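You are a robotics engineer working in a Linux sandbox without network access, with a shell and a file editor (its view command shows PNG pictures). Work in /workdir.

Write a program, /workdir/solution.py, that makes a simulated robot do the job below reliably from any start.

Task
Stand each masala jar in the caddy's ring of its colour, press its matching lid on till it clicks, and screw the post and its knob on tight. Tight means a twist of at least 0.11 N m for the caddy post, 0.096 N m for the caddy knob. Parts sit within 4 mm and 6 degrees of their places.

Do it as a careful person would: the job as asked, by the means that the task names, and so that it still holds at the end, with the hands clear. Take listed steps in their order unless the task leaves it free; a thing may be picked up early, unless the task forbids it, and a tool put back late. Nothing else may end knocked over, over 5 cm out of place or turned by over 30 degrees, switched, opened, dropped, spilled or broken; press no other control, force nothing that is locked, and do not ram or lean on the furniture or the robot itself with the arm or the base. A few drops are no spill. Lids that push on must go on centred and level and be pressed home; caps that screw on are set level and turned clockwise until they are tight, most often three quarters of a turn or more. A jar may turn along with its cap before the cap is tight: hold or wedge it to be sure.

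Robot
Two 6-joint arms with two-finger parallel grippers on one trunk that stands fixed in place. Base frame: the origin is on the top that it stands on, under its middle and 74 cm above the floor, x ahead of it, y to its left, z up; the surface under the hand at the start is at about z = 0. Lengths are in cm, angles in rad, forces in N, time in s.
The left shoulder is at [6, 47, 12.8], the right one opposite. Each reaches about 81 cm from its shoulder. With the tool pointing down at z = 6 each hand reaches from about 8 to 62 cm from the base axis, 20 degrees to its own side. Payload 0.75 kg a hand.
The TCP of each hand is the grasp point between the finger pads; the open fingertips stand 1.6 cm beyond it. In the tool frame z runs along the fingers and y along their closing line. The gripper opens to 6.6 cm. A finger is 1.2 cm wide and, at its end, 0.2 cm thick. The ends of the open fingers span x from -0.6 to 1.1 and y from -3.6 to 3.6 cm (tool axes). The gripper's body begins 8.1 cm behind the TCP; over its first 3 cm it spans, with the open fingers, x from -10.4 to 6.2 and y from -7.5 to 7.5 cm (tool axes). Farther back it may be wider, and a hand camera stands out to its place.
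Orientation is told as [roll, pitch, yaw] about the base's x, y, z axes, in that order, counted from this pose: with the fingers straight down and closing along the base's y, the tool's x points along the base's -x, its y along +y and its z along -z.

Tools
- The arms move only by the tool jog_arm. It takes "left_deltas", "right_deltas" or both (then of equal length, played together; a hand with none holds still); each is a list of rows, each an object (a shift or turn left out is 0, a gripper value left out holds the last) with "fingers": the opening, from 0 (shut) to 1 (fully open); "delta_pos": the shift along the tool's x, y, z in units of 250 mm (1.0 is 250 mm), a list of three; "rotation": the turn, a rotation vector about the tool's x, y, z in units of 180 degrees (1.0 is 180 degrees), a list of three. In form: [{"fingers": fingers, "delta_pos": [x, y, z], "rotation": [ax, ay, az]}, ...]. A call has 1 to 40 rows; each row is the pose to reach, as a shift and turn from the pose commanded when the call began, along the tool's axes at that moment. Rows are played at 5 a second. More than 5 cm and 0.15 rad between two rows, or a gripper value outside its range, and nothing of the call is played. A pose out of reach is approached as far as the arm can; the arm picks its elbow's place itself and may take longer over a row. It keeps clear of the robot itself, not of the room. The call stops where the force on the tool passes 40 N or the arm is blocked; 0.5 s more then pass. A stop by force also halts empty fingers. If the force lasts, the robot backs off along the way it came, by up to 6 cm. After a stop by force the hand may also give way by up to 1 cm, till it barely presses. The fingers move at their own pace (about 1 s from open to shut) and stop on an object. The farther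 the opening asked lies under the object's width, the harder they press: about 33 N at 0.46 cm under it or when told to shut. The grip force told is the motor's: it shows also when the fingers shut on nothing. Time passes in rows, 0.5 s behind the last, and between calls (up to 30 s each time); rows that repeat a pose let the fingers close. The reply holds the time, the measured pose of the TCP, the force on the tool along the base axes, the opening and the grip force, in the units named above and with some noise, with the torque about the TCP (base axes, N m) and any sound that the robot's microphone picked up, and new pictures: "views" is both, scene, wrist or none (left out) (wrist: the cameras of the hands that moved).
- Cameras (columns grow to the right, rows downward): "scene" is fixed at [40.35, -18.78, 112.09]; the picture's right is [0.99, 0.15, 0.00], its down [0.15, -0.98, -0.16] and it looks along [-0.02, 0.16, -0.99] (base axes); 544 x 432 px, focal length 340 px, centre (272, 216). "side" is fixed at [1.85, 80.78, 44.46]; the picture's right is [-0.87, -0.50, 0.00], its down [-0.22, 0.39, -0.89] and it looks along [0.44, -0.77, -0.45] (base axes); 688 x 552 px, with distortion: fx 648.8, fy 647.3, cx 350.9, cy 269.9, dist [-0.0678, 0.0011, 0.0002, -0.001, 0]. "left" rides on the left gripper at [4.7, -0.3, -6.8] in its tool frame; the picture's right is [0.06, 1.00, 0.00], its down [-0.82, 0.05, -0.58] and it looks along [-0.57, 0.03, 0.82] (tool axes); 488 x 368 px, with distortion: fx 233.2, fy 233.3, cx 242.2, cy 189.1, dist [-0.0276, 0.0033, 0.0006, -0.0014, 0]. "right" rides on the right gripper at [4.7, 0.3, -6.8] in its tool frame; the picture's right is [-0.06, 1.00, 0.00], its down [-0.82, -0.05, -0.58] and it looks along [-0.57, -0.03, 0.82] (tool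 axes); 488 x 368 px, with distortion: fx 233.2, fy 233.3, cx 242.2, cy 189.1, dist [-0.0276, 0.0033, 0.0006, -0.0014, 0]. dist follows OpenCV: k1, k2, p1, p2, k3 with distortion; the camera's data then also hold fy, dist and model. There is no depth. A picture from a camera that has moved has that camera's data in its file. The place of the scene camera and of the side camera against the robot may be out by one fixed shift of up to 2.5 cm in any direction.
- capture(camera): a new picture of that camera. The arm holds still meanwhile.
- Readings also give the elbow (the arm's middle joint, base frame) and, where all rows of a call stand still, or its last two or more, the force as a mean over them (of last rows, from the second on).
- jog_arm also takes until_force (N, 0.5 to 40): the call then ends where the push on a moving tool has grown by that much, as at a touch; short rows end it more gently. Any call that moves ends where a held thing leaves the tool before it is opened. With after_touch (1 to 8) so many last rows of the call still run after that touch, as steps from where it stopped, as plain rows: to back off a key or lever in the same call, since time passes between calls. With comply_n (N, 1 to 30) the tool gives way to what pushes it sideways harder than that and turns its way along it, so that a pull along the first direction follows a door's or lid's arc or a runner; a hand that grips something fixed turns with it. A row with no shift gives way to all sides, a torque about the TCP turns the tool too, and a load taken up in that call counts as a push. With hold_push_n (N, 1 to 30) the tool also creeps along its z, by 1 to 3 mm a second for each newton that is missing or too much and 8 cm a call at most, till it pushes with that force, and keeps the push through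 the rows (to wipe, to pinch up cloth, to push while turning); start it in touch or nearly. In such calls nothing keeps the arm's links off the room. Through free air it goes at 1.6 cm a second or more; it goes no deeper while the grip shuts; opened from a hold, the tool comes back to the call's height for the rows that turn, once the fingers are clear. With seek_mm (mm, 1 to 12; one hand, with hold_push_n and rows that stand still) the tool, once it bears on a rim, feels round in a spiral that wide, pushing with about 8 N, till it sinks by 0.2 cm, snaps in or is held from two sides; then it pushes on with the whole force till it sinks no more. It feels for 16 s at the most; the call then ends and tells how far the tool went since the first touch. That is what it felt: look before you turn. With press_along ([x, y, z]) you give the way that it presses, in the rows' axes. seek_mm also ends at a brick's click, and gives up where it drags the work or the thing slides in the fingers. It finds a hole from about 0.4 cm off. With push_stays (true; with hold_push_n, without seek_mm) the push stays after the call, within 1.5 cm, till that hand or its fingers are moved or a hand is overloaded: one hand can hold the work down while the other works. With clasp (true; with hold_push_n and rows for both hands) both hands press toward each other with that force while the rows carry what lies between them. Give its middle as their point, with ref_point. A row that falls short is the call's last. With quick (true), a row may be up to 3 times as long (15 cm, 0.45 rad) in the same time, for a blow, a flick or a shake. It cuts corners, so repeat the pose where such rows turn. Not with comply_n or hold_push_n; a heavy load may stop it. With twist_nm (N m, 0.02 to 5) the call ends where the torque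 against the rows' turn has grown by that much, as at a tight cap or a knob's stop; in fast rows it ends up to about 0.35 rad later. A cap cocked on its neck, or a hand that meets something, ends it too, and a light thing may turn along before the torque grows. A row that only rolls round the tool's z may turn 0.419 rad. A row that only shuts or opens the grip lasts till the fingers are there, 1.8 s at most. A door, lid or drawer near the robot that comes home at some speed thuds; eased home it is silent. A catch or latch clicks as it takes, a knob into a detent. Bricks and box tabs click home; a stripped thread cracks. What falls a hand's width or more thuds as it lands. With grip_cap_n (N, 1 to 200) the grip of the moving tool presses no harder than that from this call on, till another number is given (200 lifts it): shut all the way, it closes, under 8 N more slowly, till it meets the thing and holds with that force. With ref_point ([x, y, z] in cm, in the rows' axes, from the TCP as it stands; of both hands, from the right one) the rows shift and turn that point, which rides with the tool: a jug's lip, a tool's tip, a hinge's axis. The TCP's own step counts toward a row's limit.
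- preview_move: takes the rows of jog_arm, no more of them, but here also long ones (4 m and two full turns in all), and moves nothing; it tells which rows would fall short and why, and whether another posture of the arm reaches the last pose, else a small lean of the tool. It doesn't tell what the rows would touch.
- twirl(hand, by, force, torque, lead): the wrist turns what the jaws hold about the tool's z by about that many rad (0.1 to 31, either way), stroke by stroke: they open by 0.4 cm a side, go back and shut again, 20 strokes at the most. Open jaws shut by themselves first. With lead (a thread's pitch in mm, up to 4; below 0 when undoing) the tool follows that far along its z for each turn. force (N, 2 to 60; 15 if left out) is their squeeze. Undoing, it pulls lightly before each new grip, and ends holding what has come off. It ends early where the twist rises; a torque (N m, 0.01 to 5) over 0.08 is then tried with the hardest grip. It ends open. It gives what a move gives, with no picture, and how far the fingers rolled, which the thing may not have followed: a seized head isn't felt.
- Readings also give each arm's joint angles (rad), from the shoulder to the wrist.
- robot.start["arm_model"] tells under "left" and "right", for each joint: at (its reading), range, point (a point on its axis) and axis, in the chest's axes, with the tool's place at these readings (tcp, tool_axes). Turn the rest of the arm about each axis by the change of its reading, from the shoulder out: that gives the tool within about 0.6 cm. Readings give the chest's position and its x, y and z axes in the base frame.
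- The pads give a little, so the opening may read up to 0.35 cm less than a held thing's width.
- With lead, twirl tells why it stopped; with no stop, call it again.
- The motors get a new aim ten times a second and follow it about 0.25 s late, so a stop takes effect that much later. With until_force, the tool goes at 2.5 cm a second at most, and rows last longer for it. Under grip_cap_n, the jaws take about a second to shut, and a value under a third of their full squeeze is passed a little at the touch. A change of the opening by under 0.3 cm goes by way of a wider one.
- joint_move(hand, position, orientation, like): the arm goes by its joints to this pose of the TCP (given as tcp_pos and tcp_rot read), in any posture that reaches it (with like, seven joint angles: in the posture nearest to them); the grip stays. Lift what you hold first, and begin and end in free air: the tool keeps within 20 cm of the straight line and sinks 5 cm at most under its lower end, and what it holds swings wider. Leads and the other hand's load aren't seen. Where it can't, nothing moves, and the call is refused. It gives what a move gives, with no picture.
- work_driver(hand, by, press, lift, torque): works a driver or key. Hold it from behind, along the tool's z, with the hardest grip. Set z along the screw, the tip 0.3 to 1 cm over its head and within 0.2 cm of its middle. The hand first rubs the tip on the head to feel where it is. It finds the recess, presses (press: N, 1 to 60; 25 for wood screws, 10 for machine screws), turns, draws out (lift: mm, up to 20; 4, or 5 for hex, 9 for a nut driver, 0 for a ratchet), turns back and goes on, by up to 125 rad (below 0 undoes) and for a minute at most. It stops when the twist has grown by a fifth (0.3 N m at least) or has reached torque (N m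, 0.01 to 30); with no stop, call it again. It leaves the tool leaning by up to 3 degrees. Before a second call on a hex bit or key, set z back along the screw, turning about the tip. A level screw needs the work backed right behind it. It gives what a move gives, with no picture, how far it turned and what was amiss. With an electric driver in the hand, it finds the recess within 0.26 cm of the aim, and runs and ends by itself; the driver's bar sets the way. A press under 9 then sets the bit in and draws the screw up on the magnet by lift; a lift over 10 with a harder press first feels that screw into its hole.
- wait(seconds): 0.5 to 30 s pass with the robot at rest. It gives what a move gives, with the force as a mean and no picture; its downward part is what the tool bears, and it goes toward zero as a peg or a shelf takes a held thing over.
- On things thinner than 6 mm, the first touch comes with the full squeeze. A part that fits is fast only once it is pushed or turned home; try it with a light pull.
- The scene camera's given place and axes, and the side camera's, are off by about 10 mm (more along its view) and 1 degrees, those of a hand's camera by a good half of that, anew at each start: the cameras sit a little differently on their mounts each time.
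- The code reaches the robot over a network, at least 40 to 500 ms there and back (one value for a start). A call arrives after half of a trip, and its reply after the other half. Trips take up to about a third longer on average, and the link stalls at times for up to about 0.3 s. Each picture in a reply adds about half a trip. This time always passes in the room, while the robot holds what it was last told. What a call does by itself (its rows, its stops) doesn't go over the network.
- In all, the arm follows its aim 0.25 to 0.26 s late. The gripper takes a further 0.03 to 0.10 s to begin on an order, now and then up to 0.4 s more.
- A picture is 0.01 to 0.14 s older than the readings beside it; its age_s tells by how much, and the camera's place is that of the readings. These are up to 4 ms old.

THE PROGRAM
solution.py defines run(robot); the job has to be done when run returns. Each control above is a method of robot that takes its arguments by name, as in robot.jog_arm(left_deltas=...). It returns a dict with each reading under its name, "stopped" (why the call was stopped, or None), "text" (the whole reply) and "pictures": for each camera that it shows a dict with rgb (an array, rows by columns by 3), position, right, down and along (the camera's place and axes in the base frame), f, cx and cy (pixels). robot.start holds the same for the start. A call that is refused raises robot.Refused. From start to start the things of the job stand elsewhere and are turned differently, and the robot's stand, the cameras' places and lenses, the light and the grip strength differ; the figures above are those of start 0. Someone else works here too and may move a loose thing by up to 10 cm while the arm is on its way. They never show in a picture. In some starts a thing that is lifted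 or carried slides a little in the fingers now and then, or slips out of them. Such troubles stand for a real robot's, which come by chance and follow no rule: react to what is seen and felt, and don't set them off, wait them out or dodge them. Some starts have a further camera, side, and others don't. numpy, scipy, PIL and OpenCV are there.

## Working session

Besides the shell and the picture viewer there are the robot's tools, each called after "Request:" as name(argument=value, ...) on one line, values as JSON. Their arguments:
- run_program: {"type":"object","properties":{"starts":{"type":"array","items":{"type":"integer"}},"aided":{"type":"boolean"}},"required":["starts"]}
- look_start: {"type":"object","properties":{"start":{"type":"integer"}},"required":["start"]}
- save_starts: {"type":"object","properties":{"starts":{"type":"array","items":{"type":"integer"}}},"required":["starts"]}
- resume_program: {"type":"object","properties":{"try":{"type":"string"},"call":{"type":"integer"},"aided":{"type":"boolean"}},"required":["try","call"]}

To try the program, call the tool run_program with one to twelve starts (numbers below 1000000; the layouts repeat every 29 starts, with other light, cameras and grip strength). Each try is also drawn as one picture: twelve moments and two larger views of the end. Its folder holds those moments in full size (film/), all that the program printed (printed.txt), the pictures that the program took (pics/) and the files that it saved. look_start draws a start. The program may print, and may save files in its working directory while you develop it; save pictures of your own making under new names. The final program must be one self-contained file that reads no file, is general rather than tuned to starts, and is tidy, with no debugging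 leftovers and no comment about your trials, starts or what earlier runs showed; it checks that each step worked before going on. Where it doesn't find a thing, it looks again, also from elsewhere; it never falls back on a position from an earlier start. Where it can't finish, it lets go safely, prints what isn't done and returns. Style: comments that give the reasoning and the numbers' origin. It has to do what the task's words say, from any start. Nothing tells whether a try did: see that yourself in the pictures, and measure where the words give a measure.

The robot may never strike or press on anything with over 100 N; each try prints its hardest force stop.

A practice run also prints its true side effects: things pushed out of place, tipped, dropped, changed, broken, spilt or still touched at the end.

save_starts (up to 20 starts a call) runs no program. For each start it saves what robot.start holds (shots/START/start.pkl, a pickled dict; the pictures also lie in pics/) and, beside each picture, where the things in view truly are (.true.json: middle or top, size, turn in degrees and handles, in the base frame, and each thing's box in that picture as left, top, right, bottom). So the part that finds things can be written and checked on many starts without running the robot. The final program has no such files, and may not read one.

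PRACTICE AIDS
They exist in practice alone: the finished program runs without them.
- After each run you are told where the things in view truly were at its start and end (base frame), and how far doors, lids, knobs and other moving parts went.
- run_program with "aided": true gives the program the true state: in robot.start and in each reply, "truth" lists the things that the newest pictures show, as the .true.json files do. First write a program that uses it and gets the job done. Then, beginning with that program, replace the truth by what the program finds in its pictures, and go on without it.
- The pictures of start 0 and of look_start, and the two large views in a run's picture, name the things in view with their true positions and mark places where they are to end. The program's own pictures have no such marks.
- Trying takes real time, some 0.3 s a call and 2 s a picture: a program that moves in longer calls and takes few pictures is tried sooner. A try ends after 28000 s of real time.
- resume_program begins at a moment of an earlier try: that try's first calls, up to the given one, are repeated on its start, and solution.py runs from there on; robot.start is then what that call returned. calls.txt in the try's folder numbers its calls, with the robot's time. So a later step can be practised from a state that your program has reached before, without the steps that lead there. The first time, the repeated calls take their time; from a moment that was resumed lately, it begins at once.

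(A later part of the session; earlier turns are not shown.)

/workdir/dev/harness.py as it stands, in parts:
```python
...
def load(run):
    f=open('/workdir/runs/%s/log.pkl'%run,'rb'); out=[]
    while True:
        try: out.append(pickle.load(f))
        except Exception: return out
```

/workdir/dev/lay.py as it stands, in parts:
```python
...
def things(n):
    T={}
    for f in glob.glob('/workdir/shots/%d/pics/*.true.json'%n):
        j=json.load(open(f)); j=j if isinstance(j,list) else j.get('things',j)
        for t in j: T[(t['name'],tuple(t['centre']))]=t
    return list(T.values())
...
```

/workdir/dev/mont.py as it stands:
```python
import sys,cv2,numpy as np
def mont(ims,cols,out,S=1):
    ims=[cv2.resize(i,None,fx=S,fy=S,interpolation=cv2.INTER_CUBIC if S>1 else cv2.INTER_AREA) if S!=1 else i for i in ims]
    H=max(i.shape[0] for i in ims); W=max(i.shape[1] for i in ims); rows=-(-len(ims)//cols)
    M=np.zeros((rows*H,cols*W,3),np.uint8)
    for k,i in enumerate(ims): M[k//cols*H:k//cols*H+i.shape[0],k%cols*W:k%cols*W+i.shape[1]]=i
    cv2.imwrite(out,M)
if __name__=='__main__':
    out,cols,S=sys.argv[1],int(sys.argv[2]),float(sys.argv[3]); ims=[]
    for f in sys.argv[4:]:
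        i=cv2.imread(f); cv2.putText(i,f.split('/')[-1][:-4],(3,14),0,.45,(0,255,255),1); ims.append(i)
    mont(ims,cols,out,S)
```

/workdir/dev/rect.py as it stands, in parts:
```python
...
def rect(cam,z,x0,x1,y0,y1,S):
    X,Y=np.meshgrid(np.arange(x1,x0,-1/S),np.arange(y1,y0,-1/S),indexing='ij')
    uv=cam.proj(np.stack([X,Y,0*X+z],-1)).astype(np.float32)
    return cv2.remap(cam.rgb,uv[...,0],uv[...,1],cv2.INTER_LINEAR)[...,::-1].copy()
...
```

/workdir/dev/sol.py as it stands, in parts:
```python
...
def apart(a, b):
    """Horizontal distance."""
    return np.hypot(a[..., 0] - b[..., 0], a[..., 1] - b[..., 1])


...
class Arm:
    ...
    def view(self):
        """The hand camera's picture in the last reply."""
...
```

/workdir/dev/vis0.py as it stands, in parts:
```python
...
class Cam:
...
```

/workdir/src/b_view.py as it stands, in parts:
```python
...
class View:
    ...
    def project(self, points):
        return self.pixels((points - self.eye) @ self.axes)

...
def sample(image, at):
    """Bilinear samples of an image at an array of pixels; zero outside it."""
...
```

```bash
cd /workdir; ls runs/031_start103; ls runs/031_start104; cat runs/031_start104/printed.txt | tail -30; cat dev/hist.py; ls shots | head -50
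```

```text
calls.txt
detail.txt
film
film.png
log.pkl
ov
pics
printed.txt
replies.txt
solution.py
state_114.pkl
state_129.pkl
state_144.pkl
state_159.pkl
state_173.pkl
state_190.pkl
state_210.pkl
state_225.pkl
state_241.pkl
state_259.pkl
state_277.pkl
state_28.pkl
state_295.pkl
state_307.pkl
state_31.pkl
state_32.pkl
state_324.pkl
state_338.pkl
state_361.pkl
state_46.pkl
state_62.pkl
state_75.pkl
state_98.pkl
calls.txt
detail.txt
film
film.png
log.pkl
ov
pics
printed.txt
replies.txt
solution.py
state_103.pkl
state_121.pkl
state_136.pkl
state_149.pkl
state_166.pkl
state_183.pkl
state_198.pkl
state_210.pkl
state_230.pkl
state_248.pkl
state_265.pkl
state_28.pkl
state_281.pkl
state_296.pkl
state_310.pkl
state_324.pkl
state_341.pkl
state_354.pkl
state_413.pkl
state_44.pkl
state_448.pkl
state_58.pkl
state_74.pkl
state_90.pkl
Trying again: the fingers shut to 3.39 cm, which is not the knob's width.
Done: jars, lids, post and knob are in place.
"""Truth history: when did the caddy or a loose thing move?"""
from harness import *
L=load(sys.argv[1]); last=None
for e in L:
    T=e.get('truth') or []
    c=[t for t in T if 'caddy' in t['name']]
    if c:
        p=np.r_[c[0]['centre'][:2],c[0]['yaw']]
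        if last is None or np.abs((p-last)*[1,1,.3]).max()>.35: print(e['n'],e['t'],e['tag'],p,c[0].get('tilt')); last=p
    x=[l for l in e['text'].split('\n') if 'heard' in l and 'snap' not in l]
    if x or e['stopped']: print('   ',e['n'],e['t'],e['tag'],e['stopped'],x)
0
1
10
11
12
13
14
15
16
17
18
19
2
20
21
22
23
24
25
26
27
28
3
4
5
6
7
8
9
```

View /workdir/runs/031_start103/film.png

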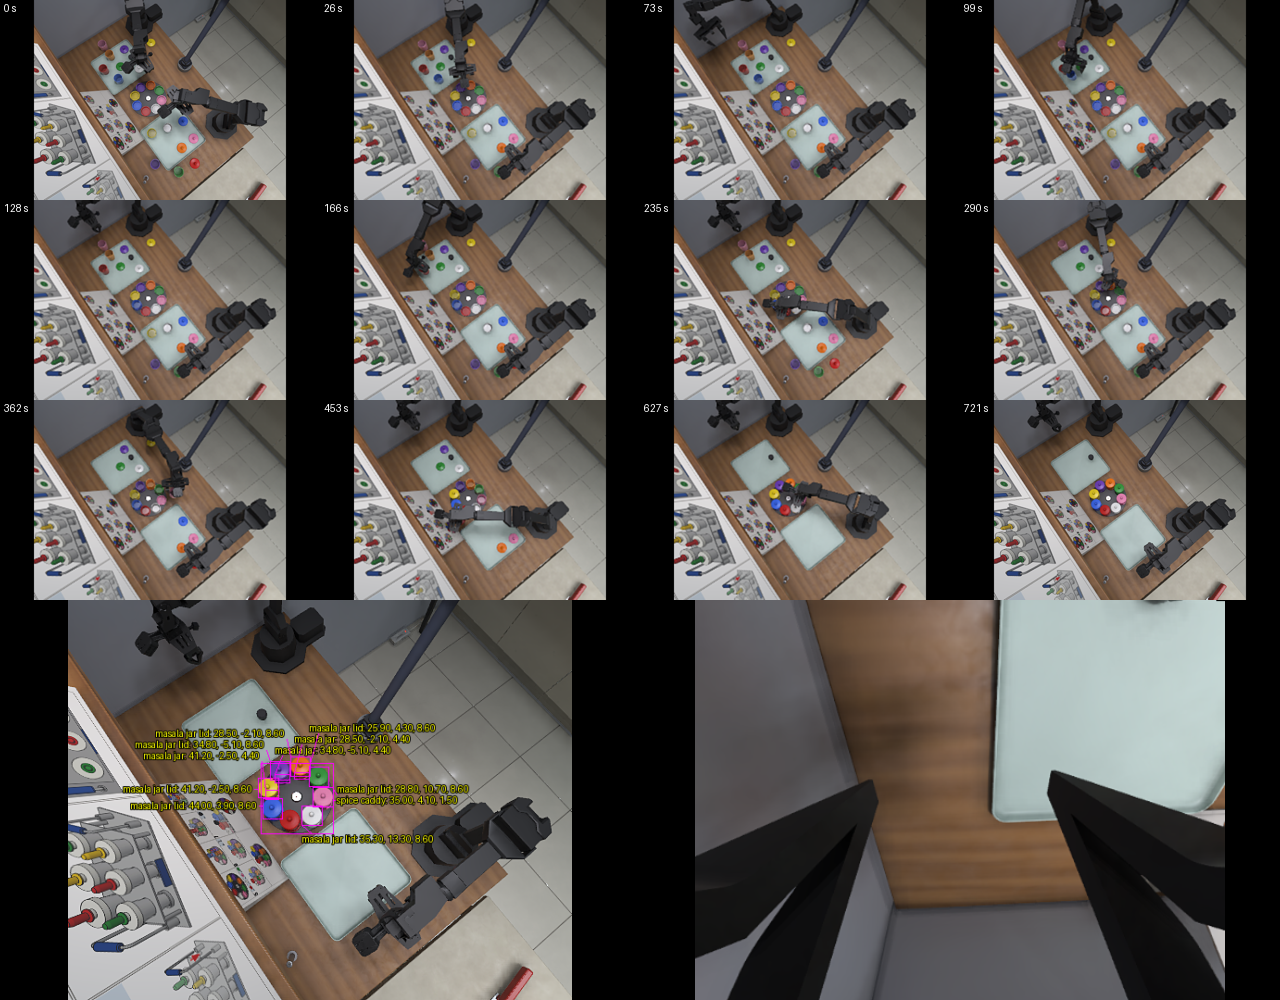

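```bash
cd /workdir; ls runs/031_start103/film runs/031_start103/pics | head -40; cat runs/031_start103/printed.txt; tail -60 runs/031_start103/detail.txt; ls shots/16 shots/16/pics; cat dev/t23.py
```

```text
runs/031_start103/film:
00_0s.png
01_26s.png
02_73s.png
03_99s.png
04_128s.png
05_166s.png
06_235s.png
07_290s.png
08_362s.png
09_453s.png
10_627s.png
11_721s.png

runs/031_start103/pics:
000_left.json
000_left.png
000_right.json
000_right.png
000_scene.json
000_scene.png
000_side.json
000_side.png
002_left.json
002_left.png
004_left.json
004_left.png
005_left.json
005_left.png
007_left.json
007_left.png
008_left.json
008_left.png
011_right.json
011_right.png
012_right.json
012_right.png
014_right.json
014_right.png
015_right.json
Trying again: the red jar rests on its ring's rim.
Trying again: no hand can get at the post and its seat.
Trying again: no hand can get at the post and its seat.
Trying again: no hand can get at the post and its seat.
Trying again: no hand can get at the post and its seat.
Trying again: no hand can get at the post and its seat.
Trying again: no hand can get at the post and its seat.
Trying again: no hand can get at the post and its seat.
Trying again: no hand can get at the post and its seat.
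Trying again: no hand can get at the post and its seat.
Trying again: no hand can get at the post and its seat.
Not done: post, knob.
  true lid-jar [ 0.  -0.1  5. ] thought [ 0.045 -0.133  1.592] tilt 0
[334 t=624.9] press_lid left  
  [335] steer r -0.03 t -0.00 z 0.04 ang 0.009 F [0.1, -0.3, 2.2]
  [336] steer r 0.10 t 0.04 z 0.34 ang 0.013 F [0.1, 0.8, 10.1] heard: snap
[338 t=629.2] check_seat left pink lid 
  [338] fit fit_caddy: d [-0.028  0.029  0.024] turn [ 0.    0.   -0.04] sup 0.66 n 432 sd [0.041 0.034 0.085]
  [338] fit check_seat: d [0.012 0.01  0.077] turn [0.142 0.612 0.   ] sup 0.81 n 79 sd [0.074 0.076 0.222]
  seat off [ 0.105 -0.028  0.   ] tilt 0.0 true [28.8, 10.7, 8.6] tilt 0
[338 t=629.2] recover
[338 t=629.2] trip post
[338 t=629.2] search post
[361 t=708.4] plan post
  TROUBLE in plan no hand can get at the post and its seat
  TROUBLE in trip no hand can get at the post and its seat
[361 t=708.4] recover
[361 t=708.4] trip post
[361 t=708.4] plan post
  TROUBLE in plan no hand can get at the post and its seat
  TROUBLE in trip no hand can get at the post and its seat
[361 t=708.4] recover
[361 t=708.4] trip post
[361 t=708.4] plan post
  TROUBLE in plan no hand can get at the post and its seat
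  TROUBLE in trip no hand can get at the post and its seat
[361 t=708.4] recover
[361 t=708.4] trip post
[361 t=708.4] plan post
  TROUBLE in plan no hand can get at the post and its seat
  TROUBLE in trip no hand can get at the post and its seat
[361 t=708.4] recover
[361 t=708.4] trip post
[361 t=708.4] plan post
  TROUBLE in plan no hand can get at the post and its seat
  TROUBLE in trip no hand can get at the post and its seat
[361 t=708.4] recover
[361 t=708.4] trip post
[361 t=708.4] plan post
  TROUBLE in plan no hand can get at the post and its seat
  TROUBLE in trip no hand can get at the post and its seat
[361 t=708.4] recover
[361 t=708.4] trip post
[361 t=708.4] plan post
  TROUBLE in plan no hand can get at the post and its seat
  TROUBLE in trip no hand can get at the post and its seat
[361 t=708.4] recover
[361 t=708.4] trip post
[361 t=708.4] plan post
  TROUBLE in plan no hand can get at the post and its seat
  TROUBLE in trip no hand can get at the post and its seat
[361 t=708.4] recover
[361 t=708.4] trip post
[361 t=708.4] plan post
  TROUBLE in plan no hand can get at the post and its seat
  TROUBLE in trip no hand can get at the post and its seat
[361 t=708.4] recover
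[361 t=708.4] trip post
[361 t=708.4] plan post
  TROUBLE in plan no hand can get at the post and its seat
  TROUBLE in trip no hand can get at the post and its seat
[361 t=708.4] recover
shots/16:
pics
start.pkl

shots/16/pics:
000_left.json
000_left.png
000_left.true.json
000_right.json
000_right.png
000_right.true.json
000_scene.json
000_scene.png
000_scene.true.json
000_side.json
000_side.png
000_side.true.json
"""finds of the first overview"""
from watch import *
def first_finds(run):
    L=load(run); n=min(int(f[6:-4]) for f in os.listdir('/workdir/runs/'+run) if f.startswith('state_'))
    job=pickle.load(open(f'/workdir/runs/{run}/state_{n}.pkl','rb')); finds=[]; VV={}
    for arm in job.arms:
        views=[]
        for e in L[:n+1]:
            if arm.side in e['pictures'] and e['n']>0: arm.reply=e; views.append(arm.view())
        views=views[-7:]; inward=-np.sign(arm.shoulder[1]); sides=sorted([8*inward,job.bench.middle[1]-63*inward]); VV[arm.side]=views
        for score,shape,place in scan(views,list(SEATS),(3,sides[0]),(70,sides[1])):
            if score>.36:
                m=colour_misses(views,arm.white,shape,place); who=[p.name for p in job.bench.parts if p.place is not None and apart(p.place,place)<.3]
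                print(arm.side,'%.2f'%score,shape.name,place[:2],COLOURS[m.argmin()],'%.2f'%m.min(),job.bench.is_table(place),who)
    return job,VV
if __name__=='__main__': first_finds(sys.argv[1])
```

```bash
cd /workdir; cat dev/t24.py; cat dev/lay.py | head -60; cat dev/rect.py; cat dev/dv.py
```

```text
from t23 import *
import io,contextlib
with contextlib.redirect_stdout(io.StringIO()): job,VV=first_finds('031_start103')
ims=[]
F=scan(VV['left'],[POST],(45,35),(70,66))[:5]
for f in F: print(f[0],f[2])
for v in VV['left']:
    im=None
    for s,sh,p in F[:2]: im=draw(v,p+POST.outline(v.eye-p,1.5)[0],1,(0,255,255),im)
    ims.append(im)
ims.append(ims[0]*0)
cv2.imwrite('/tmp/m.png',np.vstack([np.hstack(ims[:4]),np.hstack(ims[4:])]))
print(pickle.load(open('/workdir/runs/031_start103/state_361.pkl','rb')).bench.part(POST).place)
import sys,json,glob; sys.path.insert(0,'/workdir/dev')
from dv import *
def things(n):
    T={}
    for f in glob.glob('/workdir/shots/%d/pics/*.true.json'%n):
        j=json.load(open(f)); j=j if isinstance(j,list) else j.get('things',j)
        for t in j: T[(t['name'],tuple(t['centre']))]=t
    return list(T.values())
if __name__=='__main__':
    im=np.full((800,1500,3),255,np.uint8); px=lambda p:(int(750-p[1]*10),int(750-p[0]*10))
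    for n in range(29):
        T=things(n); c=[np.array(t['centre']) for t in T if 'caddy' in t['name']]
        P=np.array([t['centre'] for t in T if 'jar' in t['name']])
        d=[apart(c[0],SHOULDER[s]) for s in SHOULDER] if c else [0,0]
        r=apart(P,SHOULDER['right']); k=r.argmin()
        print(n,len(T),c[0][:2] if c else None,'dist %.1f %.1f'%tuple(d),'nearest right r %.1f bearing %.0f'%(r[k],np.degrees(bearing(P[k]-SHOULDER['right']))),'ymin %.1f ymax %.1f'%(P[:,1].min(),P[:,1].max()),'mid',[tuple(p[:2]) for p in P.tolist() if abs(p[1])<15 and p[0]<28])
        for t in T:
            col=(0,0,0) if 'caddy' in t['name'] else (255,0,0) if 'lid' in t['name'] else (0,0,255)
            cv2.circle(im,px(t['centre']),8 if t['foot_top_z'][0]<.2 else 4,col,-1 if t['foot_top_z'][0]>.2 else 1)
    for s in SHOULDER.values(): cv2.circle(im,px(s),20,(0,128,0),2); cv2.circle(im,px(s),550,(0,128,0),1)
    cv2.imwrite('/workdir/tmp/lay.png',cv2.resize(im,None,fx=.6,fy=.6,interpolation=cv2.INTER_AREA))
from vis0 import *
def rect(cam,z,x0,x1,y0,y1,S):
    X,Y=np.meshgrid(np.arange(x1,x0,-1/S),np.arange(y1,y0,-1/S),indexing='ij')
    uv=cam.proj(np.stack([X,Y,0*X+z],-1)).astype(np.float32)
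    return cv2.remap(cam.rgb,uv[...,0],uv[...,1],cv2.INTER_LINEAR)[...,::-1].copy()
if __name__=='__main__':
    ims=[]
    for s in range(29):
        st=pickle.load(open(f'shots/{s}/start.pkl','rb')); c=Cam(st['pictures']['scene']); S=2.2
        im=rect(c,0,-15,95,-95,85,S)
        for y in (-60,-70,-80,60,70): cv2.line(im,(int((85-y)*S),0),(int((85-y)*S),999),(0,255,255),1)
        for x in (50,70,80): cv2.line(im,(0,int((95-x)*S)),(999,int((95-x)*S)),(0,255,255),1)
        cv2.putText(im,str(s),(5,25),0,.8,(0,0,255),2); ims.append(im)
    ims+=[0*im]*3
    for k in (0,16): cv2.imwrite(f'tmp/m{k//16}.png',np.vstack([np.hstack(ims[i:i+4]) for i in range(k,k+16,4)]))
import sys,os,pickle,time
sys.path.insert(0,'/workdir/dev')
from sol import *
from mont import mont
np.set_printoptions(precision=3,suppress=True,linewidth=200)
def draw(view,P,S=3,col=(0,255,255),im=None,r=1.):
    if im is None: im=cv2.resize(view.rgb[...,::-1].copy(),None,fx=S,fy=S,interpolation=cv2.INTER_CUBIC)
    if P is not None:
      for u in (view.project(P)+.5)*S-.5:
        if np.abs(u).max()<1e4: cv2.circle(im,(int(round(u[0]*16)),int(round(u[1]*16))),int(16*r),col,-1,cv2.LINE_AA,4)
    return im
def world_outline(shape,view,place,axes=LEVEL):
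    return place+shape.outline(axes.T@(view.eye-place))[0]@axes.T
def crop(im,view,place,S,half):
    u=(view.project(place)*S).astype(int); im=cv2.copyMakeBorder(im,half,half,half,half,0)
    u=np.clip(u,0,[im.shape[1]-2*half,im.shape[0]-2*half])
    return im[u[1]:u[1]+2*half,u[0]:u[0]+2*half]
class Fake:
    def __init__(s,start): s.start=start
def view_of(arm,e):
    arm.reply=e; return arm.view()
def calibrated(log,h):
    arm=Arm(Fake(log[0]),h); t=[t for t in log[0]['truth'] if 'caddy' in t['name']][0]; arm.caddy=(np.array(t['centre'])*[1,1,0],LEVEL)
    V=[view_of(arm,e) for e in log if e['tag']=='cal' and not e['stopped'] and h in e['pictures']]
    F=[match_rings(v,*arm.caddy) for v in V]; k=[i for i,f in enumerate(F) if f.support>.6]
    rms=arm.adjust([V[i] for i in k],[F[i].matches[0] for i in k],arm.match_fingers(V))
    print(h,len(k),'rms %.2f'%rms,np.degrees(arm.offsets),arm.mount[0],arm.caddy[0],np.degrees(bearing(arm.caddy[1][:,0])))
    return arm
```

View /workdir/runs/031_start103/film/11_721s.png

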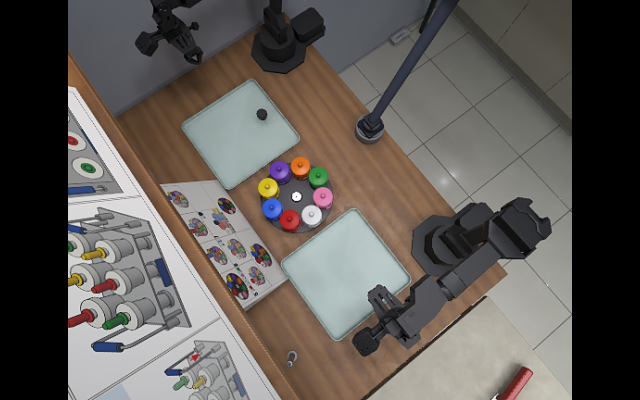

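```bash
cd /workdir; rm -f /tmp/m.png; python3 dev/t24.py; python3 dev/mont.py /tmp/m2.png 2 1 runs/031_start103/pics/000_scene.png runs/031_start103/pics/000_side.png; python3 dev/lay.py | cut -c1-110
```

```text
0.45108014 [66.406 44.07   0.2  ]
0.22189814 [55.159 36.451  0.2  ]
[66.469 44.226  0.2  ]
0 16 [38.1  3.8] dist 53.8 60.1 nearest right r 13.8 bearing 6 ymin -49.0 ymax 45.7 mid []
1 16 [33.2 -2.3] dist 56.3 52.3 nearest right r 14.3 bearing 82 ymin -37.1 ymax 49.3 mid []
2 16 [39.6 -6.5] dist 63.2 52.6 nearest right r 24.3 bearing -34 ymin -60.6 ymax 47.6 mid [(27.3, 14.5)]
3 16 [39.6  3.5] dist 55.0 60.7 nearest right r 27.3 bearing 71 ymin -46.4 ymax 56.6 mid [(17.7, 8.1)]
4 16 [38.1  3.9] dist 53.7 60.2 nearest right r 17.1 bearing 65 ymin -49.0 ymax 56.2 mid []
5 16 [39.6 -1.5] dist 59.0 56.6 nearest right r 22.0 bearing 14 ymin -55.5 ymax 49.0 mid [(18.0, -4.5)]
6 16 [38.3  3.8] dist 53.9 60.2 nearest right r 20.7 bearing 72 ymin -49.7 ymax 52.2 mid [(16.8, 13.1)]
7 16 [39.6 -6.5] dist 63.2 52.6 nearest right r 16.5 bearing -27 ymin -59.7 ymax 45.0 mid []
8 16 [37.1  3.5] dist 53.5 59.3 nearest right r 17.8 bearing 86 ymin -41.4 ymax 54.1 mid []
9 16 [39.6  3.5] dist 55.0 60.7 nearest right r 18.7 bearing 48 ymin -49.5 ymax 53.9 mid []
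10 16 [37.4  3.8] dist 53.4 59.7 nearest right r 28.0 bearing 23 ymin -48.0 ymax 54.6 mid [(16.5, -6.5)]
11 16 [39.6  3.5] dist 55.0 60.7 nearest right r 13.5 bearing 69 ymin -49.2 ymax 46.2 mid [(19.4, -3.6)]
12 16 [ 32.2 -11.5] dist 64.1 44.1 nearest right r 17.0 bearing 17 ymin -63.3 ymax 37.3 mid [(23.2, 10.8)]
13 16 [34.6 -1.5] dist 56.3 53.7 nearest right r 13.2 bearing 67 ymin -53.4 ymax 43.1 mid [(13.2, -3.2)]
14 16 [39.6  3.5] dist 55.0 60.7 nearest right r 19.6 bearing -4 ymin -48.2 ymax 43.1 mid []
15 16 [39.4 -1.1] dist 58.6 56.8 nearest right r 23.3 bearing 15 ymin -52.1 ymax 47.8 mid [(9.7, 1.6)]
16 16 [35.   4.1] dist 51.8 58.8 nearest right r 17.8 bearing 83 ymin -46.4 ymax 52.7 mid []
17 16 [39.6 -6.5] dist 63.2 52.6 nearest right r 20.8 bearing -3 ymin -59.3 ymax 43.8 mid []
18 16 [39.6 -6.5] dist 63.2 52.6 nearest right r 15.7 bearing 40 ymin -57.8 ymax 44.8 mid []
19 16 [ 39.6 -11.5] dist 67.5 48.9 nearest right r 21.3 bearing -11 ymin -65.2 ymax 41.7 mid []
20 16 [39.6 -6.5] dist 63.2 52.6 nearest right r 13.9 bearing 64 ymin -58.2 ymax 45.0 mid []
21 16 [39.6 -1.5] dist 59.0 56.6 nearest right r 18.3 bearing 70 ymin -50.8 ymax 45.5 mid []
22 16 [37.9 -6.1] dist 61.9 51.9 nearest right r 16.6 bearing 61 ymin -55.9 ymax 46.4 mid [(15.5, 9.9)]
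23 16 [38.1  3.4] dist 54.1 59.8 nearest right r 19.9 bearing 54 ymin -49.4 ymax 45.6 mid [(13.3, -8.6)]
24 16 [38.2 -6.7] dist 62.6 51.6 nearest right r 15.4 bearing 41 ymin -58.4 ymax 43.0 mid [(19.0, -13.0)]
25 16 [38.8  3. ] dist 54.9 59.8 nearest right r 14.9 bearing 83 ymin -45.5 ymax 52.7 mid [(16.4, -6.4)]
26 16 [39.6 -6.5] dist 63.2 52.6 nearest right r 19.2 bearing 3 ymin -58.9 ymax 36.0 mid [(13.2, -9.8)]
27 16 [39.6  3.5] dist 55.0 60.7 nearest right r 18.6 bearing 69 ymin -38.6 ymax 54.9 mid []
28 16 [37.4  4. ] dist 53.2 59.9 nearest right r 20.3 bearing 80 ymin -50.9 ymax 43.5 mid [(14.4, -8.6)]
```

View /tmp/m.png

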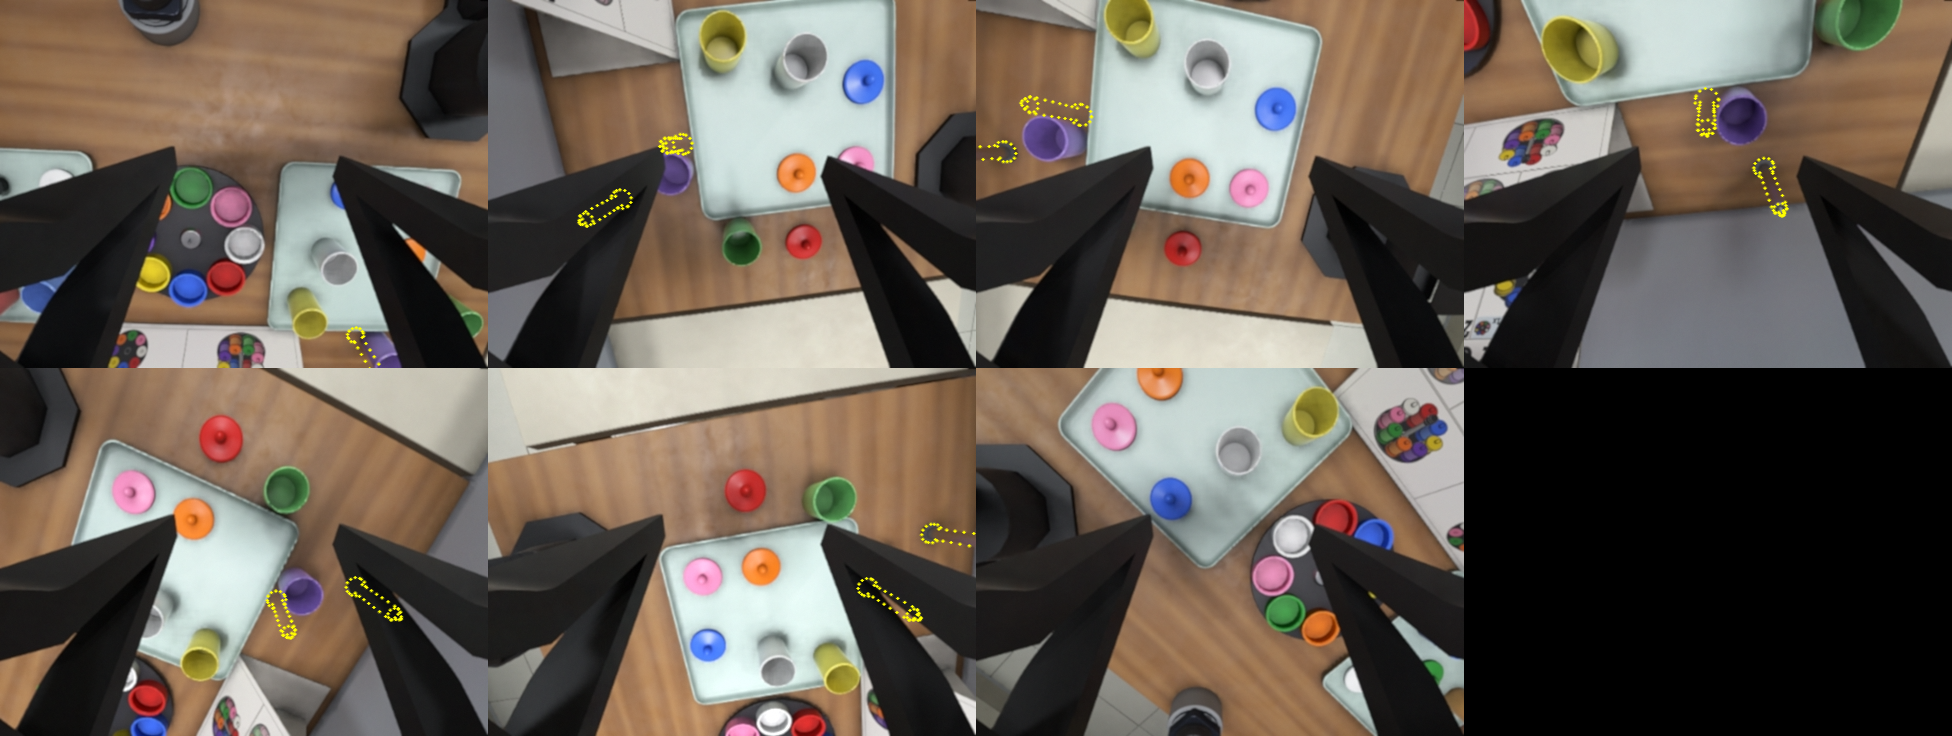

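View /tmp/m2.png

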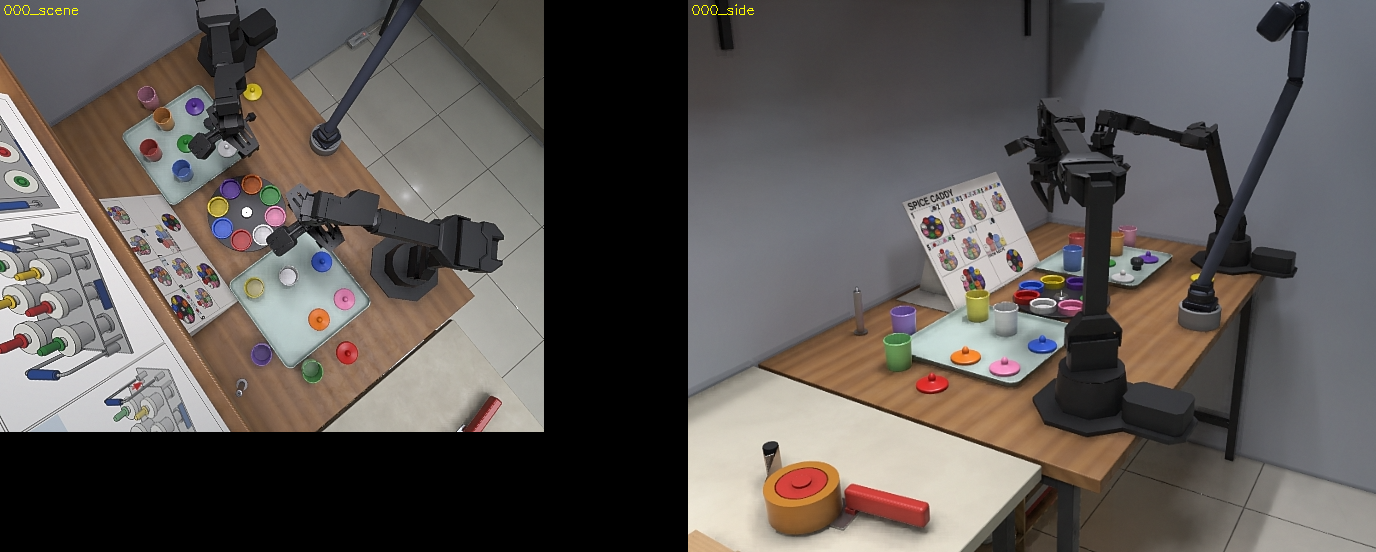

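```bash
cd /workdir; cat > dev/t25.py <<'EOF'
"""rectified mosaic of the first overview"""
from watch import *
def overview_views(run):
    L=load(run); n=min(int(f[6:-4]) for f in os.listdir('/workdir/runs/'+run) if f.startswith('state_'))
    job=pickle.load(open(f'/workdir/runs/{run}/state_{n}.pkl','rb')); VV={}
    for arm in job.arms:
        views=[]
        for e in L[:n+1]:
            if arm.side in e['pictures'] and e['n']>0: arm.reply=e; views.append(arm.view())
        VV[arm.side]=views
    return job,VV
def mosaic(job,VV,S=5):
    m=job.bench.middle
    X,Y=np.meshgrid(np.arange(m[0]+55,m[0]-45,-1/S),np.arange(m[1]+75,m[1]-75,-1/S),indexing='ij'); P=np.stack([X,Y,0*X],-1)
    out=np.zeros(X.shape+(3,),np.uint8); best=np.full(X.shape,1e9)
    for v in VV['left']+VV['right']:
        at=v.project(P); ok=(sample(v.clear,at)>.5)&((P-v.eye)@v.axes[:,2]>3); d=np.where(ok,apart(P,v.eye)/v.eye[2],1e9); k=d<best
        out[k]=sample(v.rgb,at)[k][:,::-1]; best[k]=d[k]
    for x in (13,34,40,45): cv2.line(out,(0,int((55-x)*S)),(9999,int((55-x)*S)),(0,255,255),1)
    for y in (-62.5,-22,22,62.5): cv2.line(out,(int((75-y)*S),0),(int((75-y)*S),999),(0,255,255),1)
    cv2.putText(out,str(m[:2]),(5,25),0,.8,(0,0,255),2)
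    return out
if __name__=='__main__':
    ims=[mosaic(*overview_views(r)) for r in sys.argv[1:]]
    if len(ims)%2: ims.append(ims[0]*0)
    cv2.imwrite('/tmp/m.png',np.vstack([np.hstack(ims[i:i+2]) for i in range(0,len(ims),2)]))
EOF
rm -f /tmp/m.png; python3 dev/t25.py 031_start103 031_start104 031_start105 031_start106 030_start101 030_start102
```

```text
(no output)
```

View /tmp/m.png

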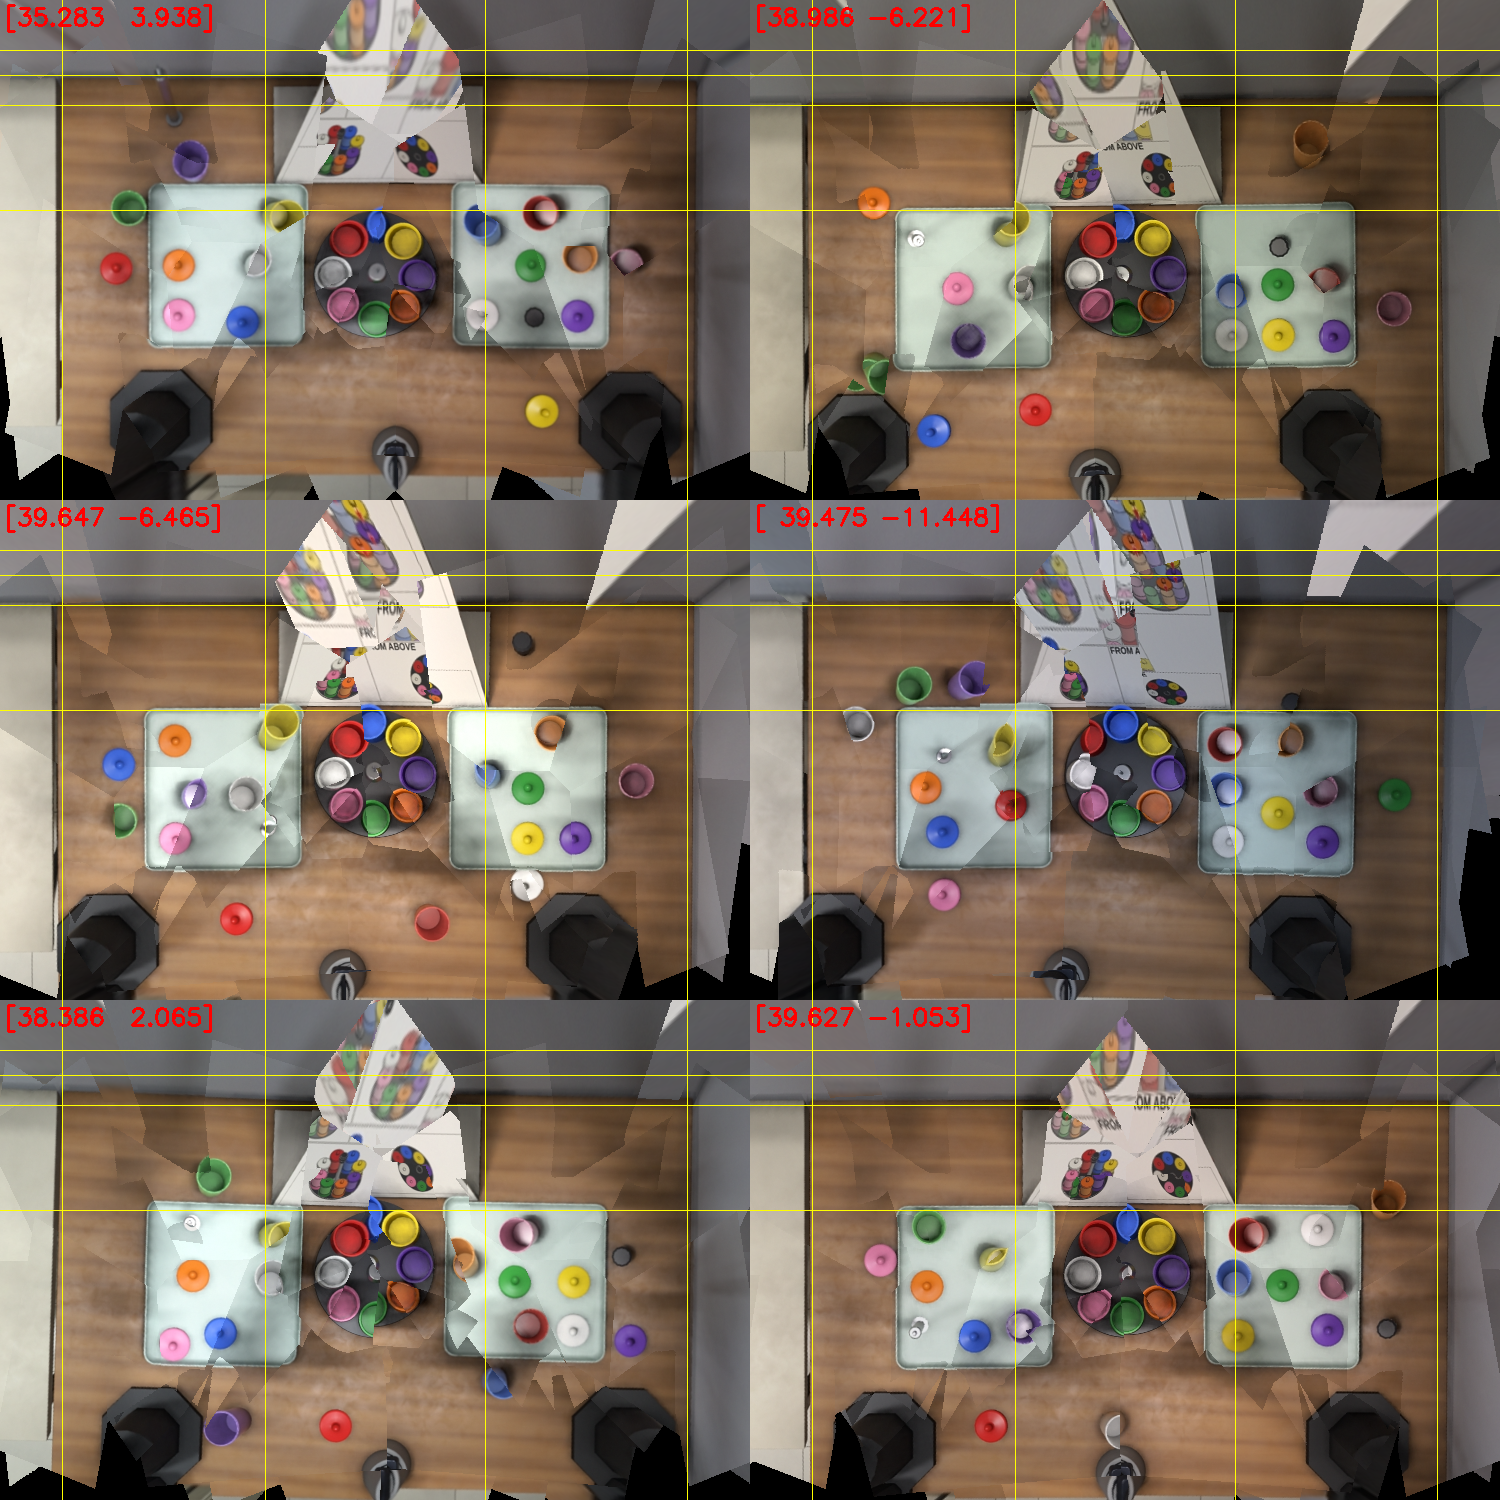

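```bash
cd /workdir; cat > /tmp/r.py <<'EOF'
import sys; sys.path.insert(0,'/workdir/dev')
from rect import *
from lay import things
ims=[]
for s in range(29):
    st=pickle.load(open(f'/workdir/shots/{s}/start.pkl','rb')); c=Cam(st['pictures']['scene']); S=2.6
    m=[t['centre'] for t in things(s) if 'caddy' in t['name']][0]
    im=rect(c,0,-10,85,m[1]-72,m[1]+72,S)
    for y in (-63,63): cv2.line(im,(int((72-y)*S),0),(int((72-y)*S),999),(0,255,255),1)
    for x in (53,74): cv2.line(im,(0,int((85-x)*S)),(999,int((85-x)*S)),(0,255,255),1)
    cv2.putText(im,str(s),(5,25),0,.8,(0,0,255),2); ims.append(im[:247,:374])
ims+=[0*ims[0]]
cv2.imwrite('/tmp/m.png',np.vstack([np.hstack(ims[i:i+5]) for i in range(0,30,5)]))
EOF
rm -f /tmp/m.png; python3 /tmp/r.py
```

```text
(no output)
```

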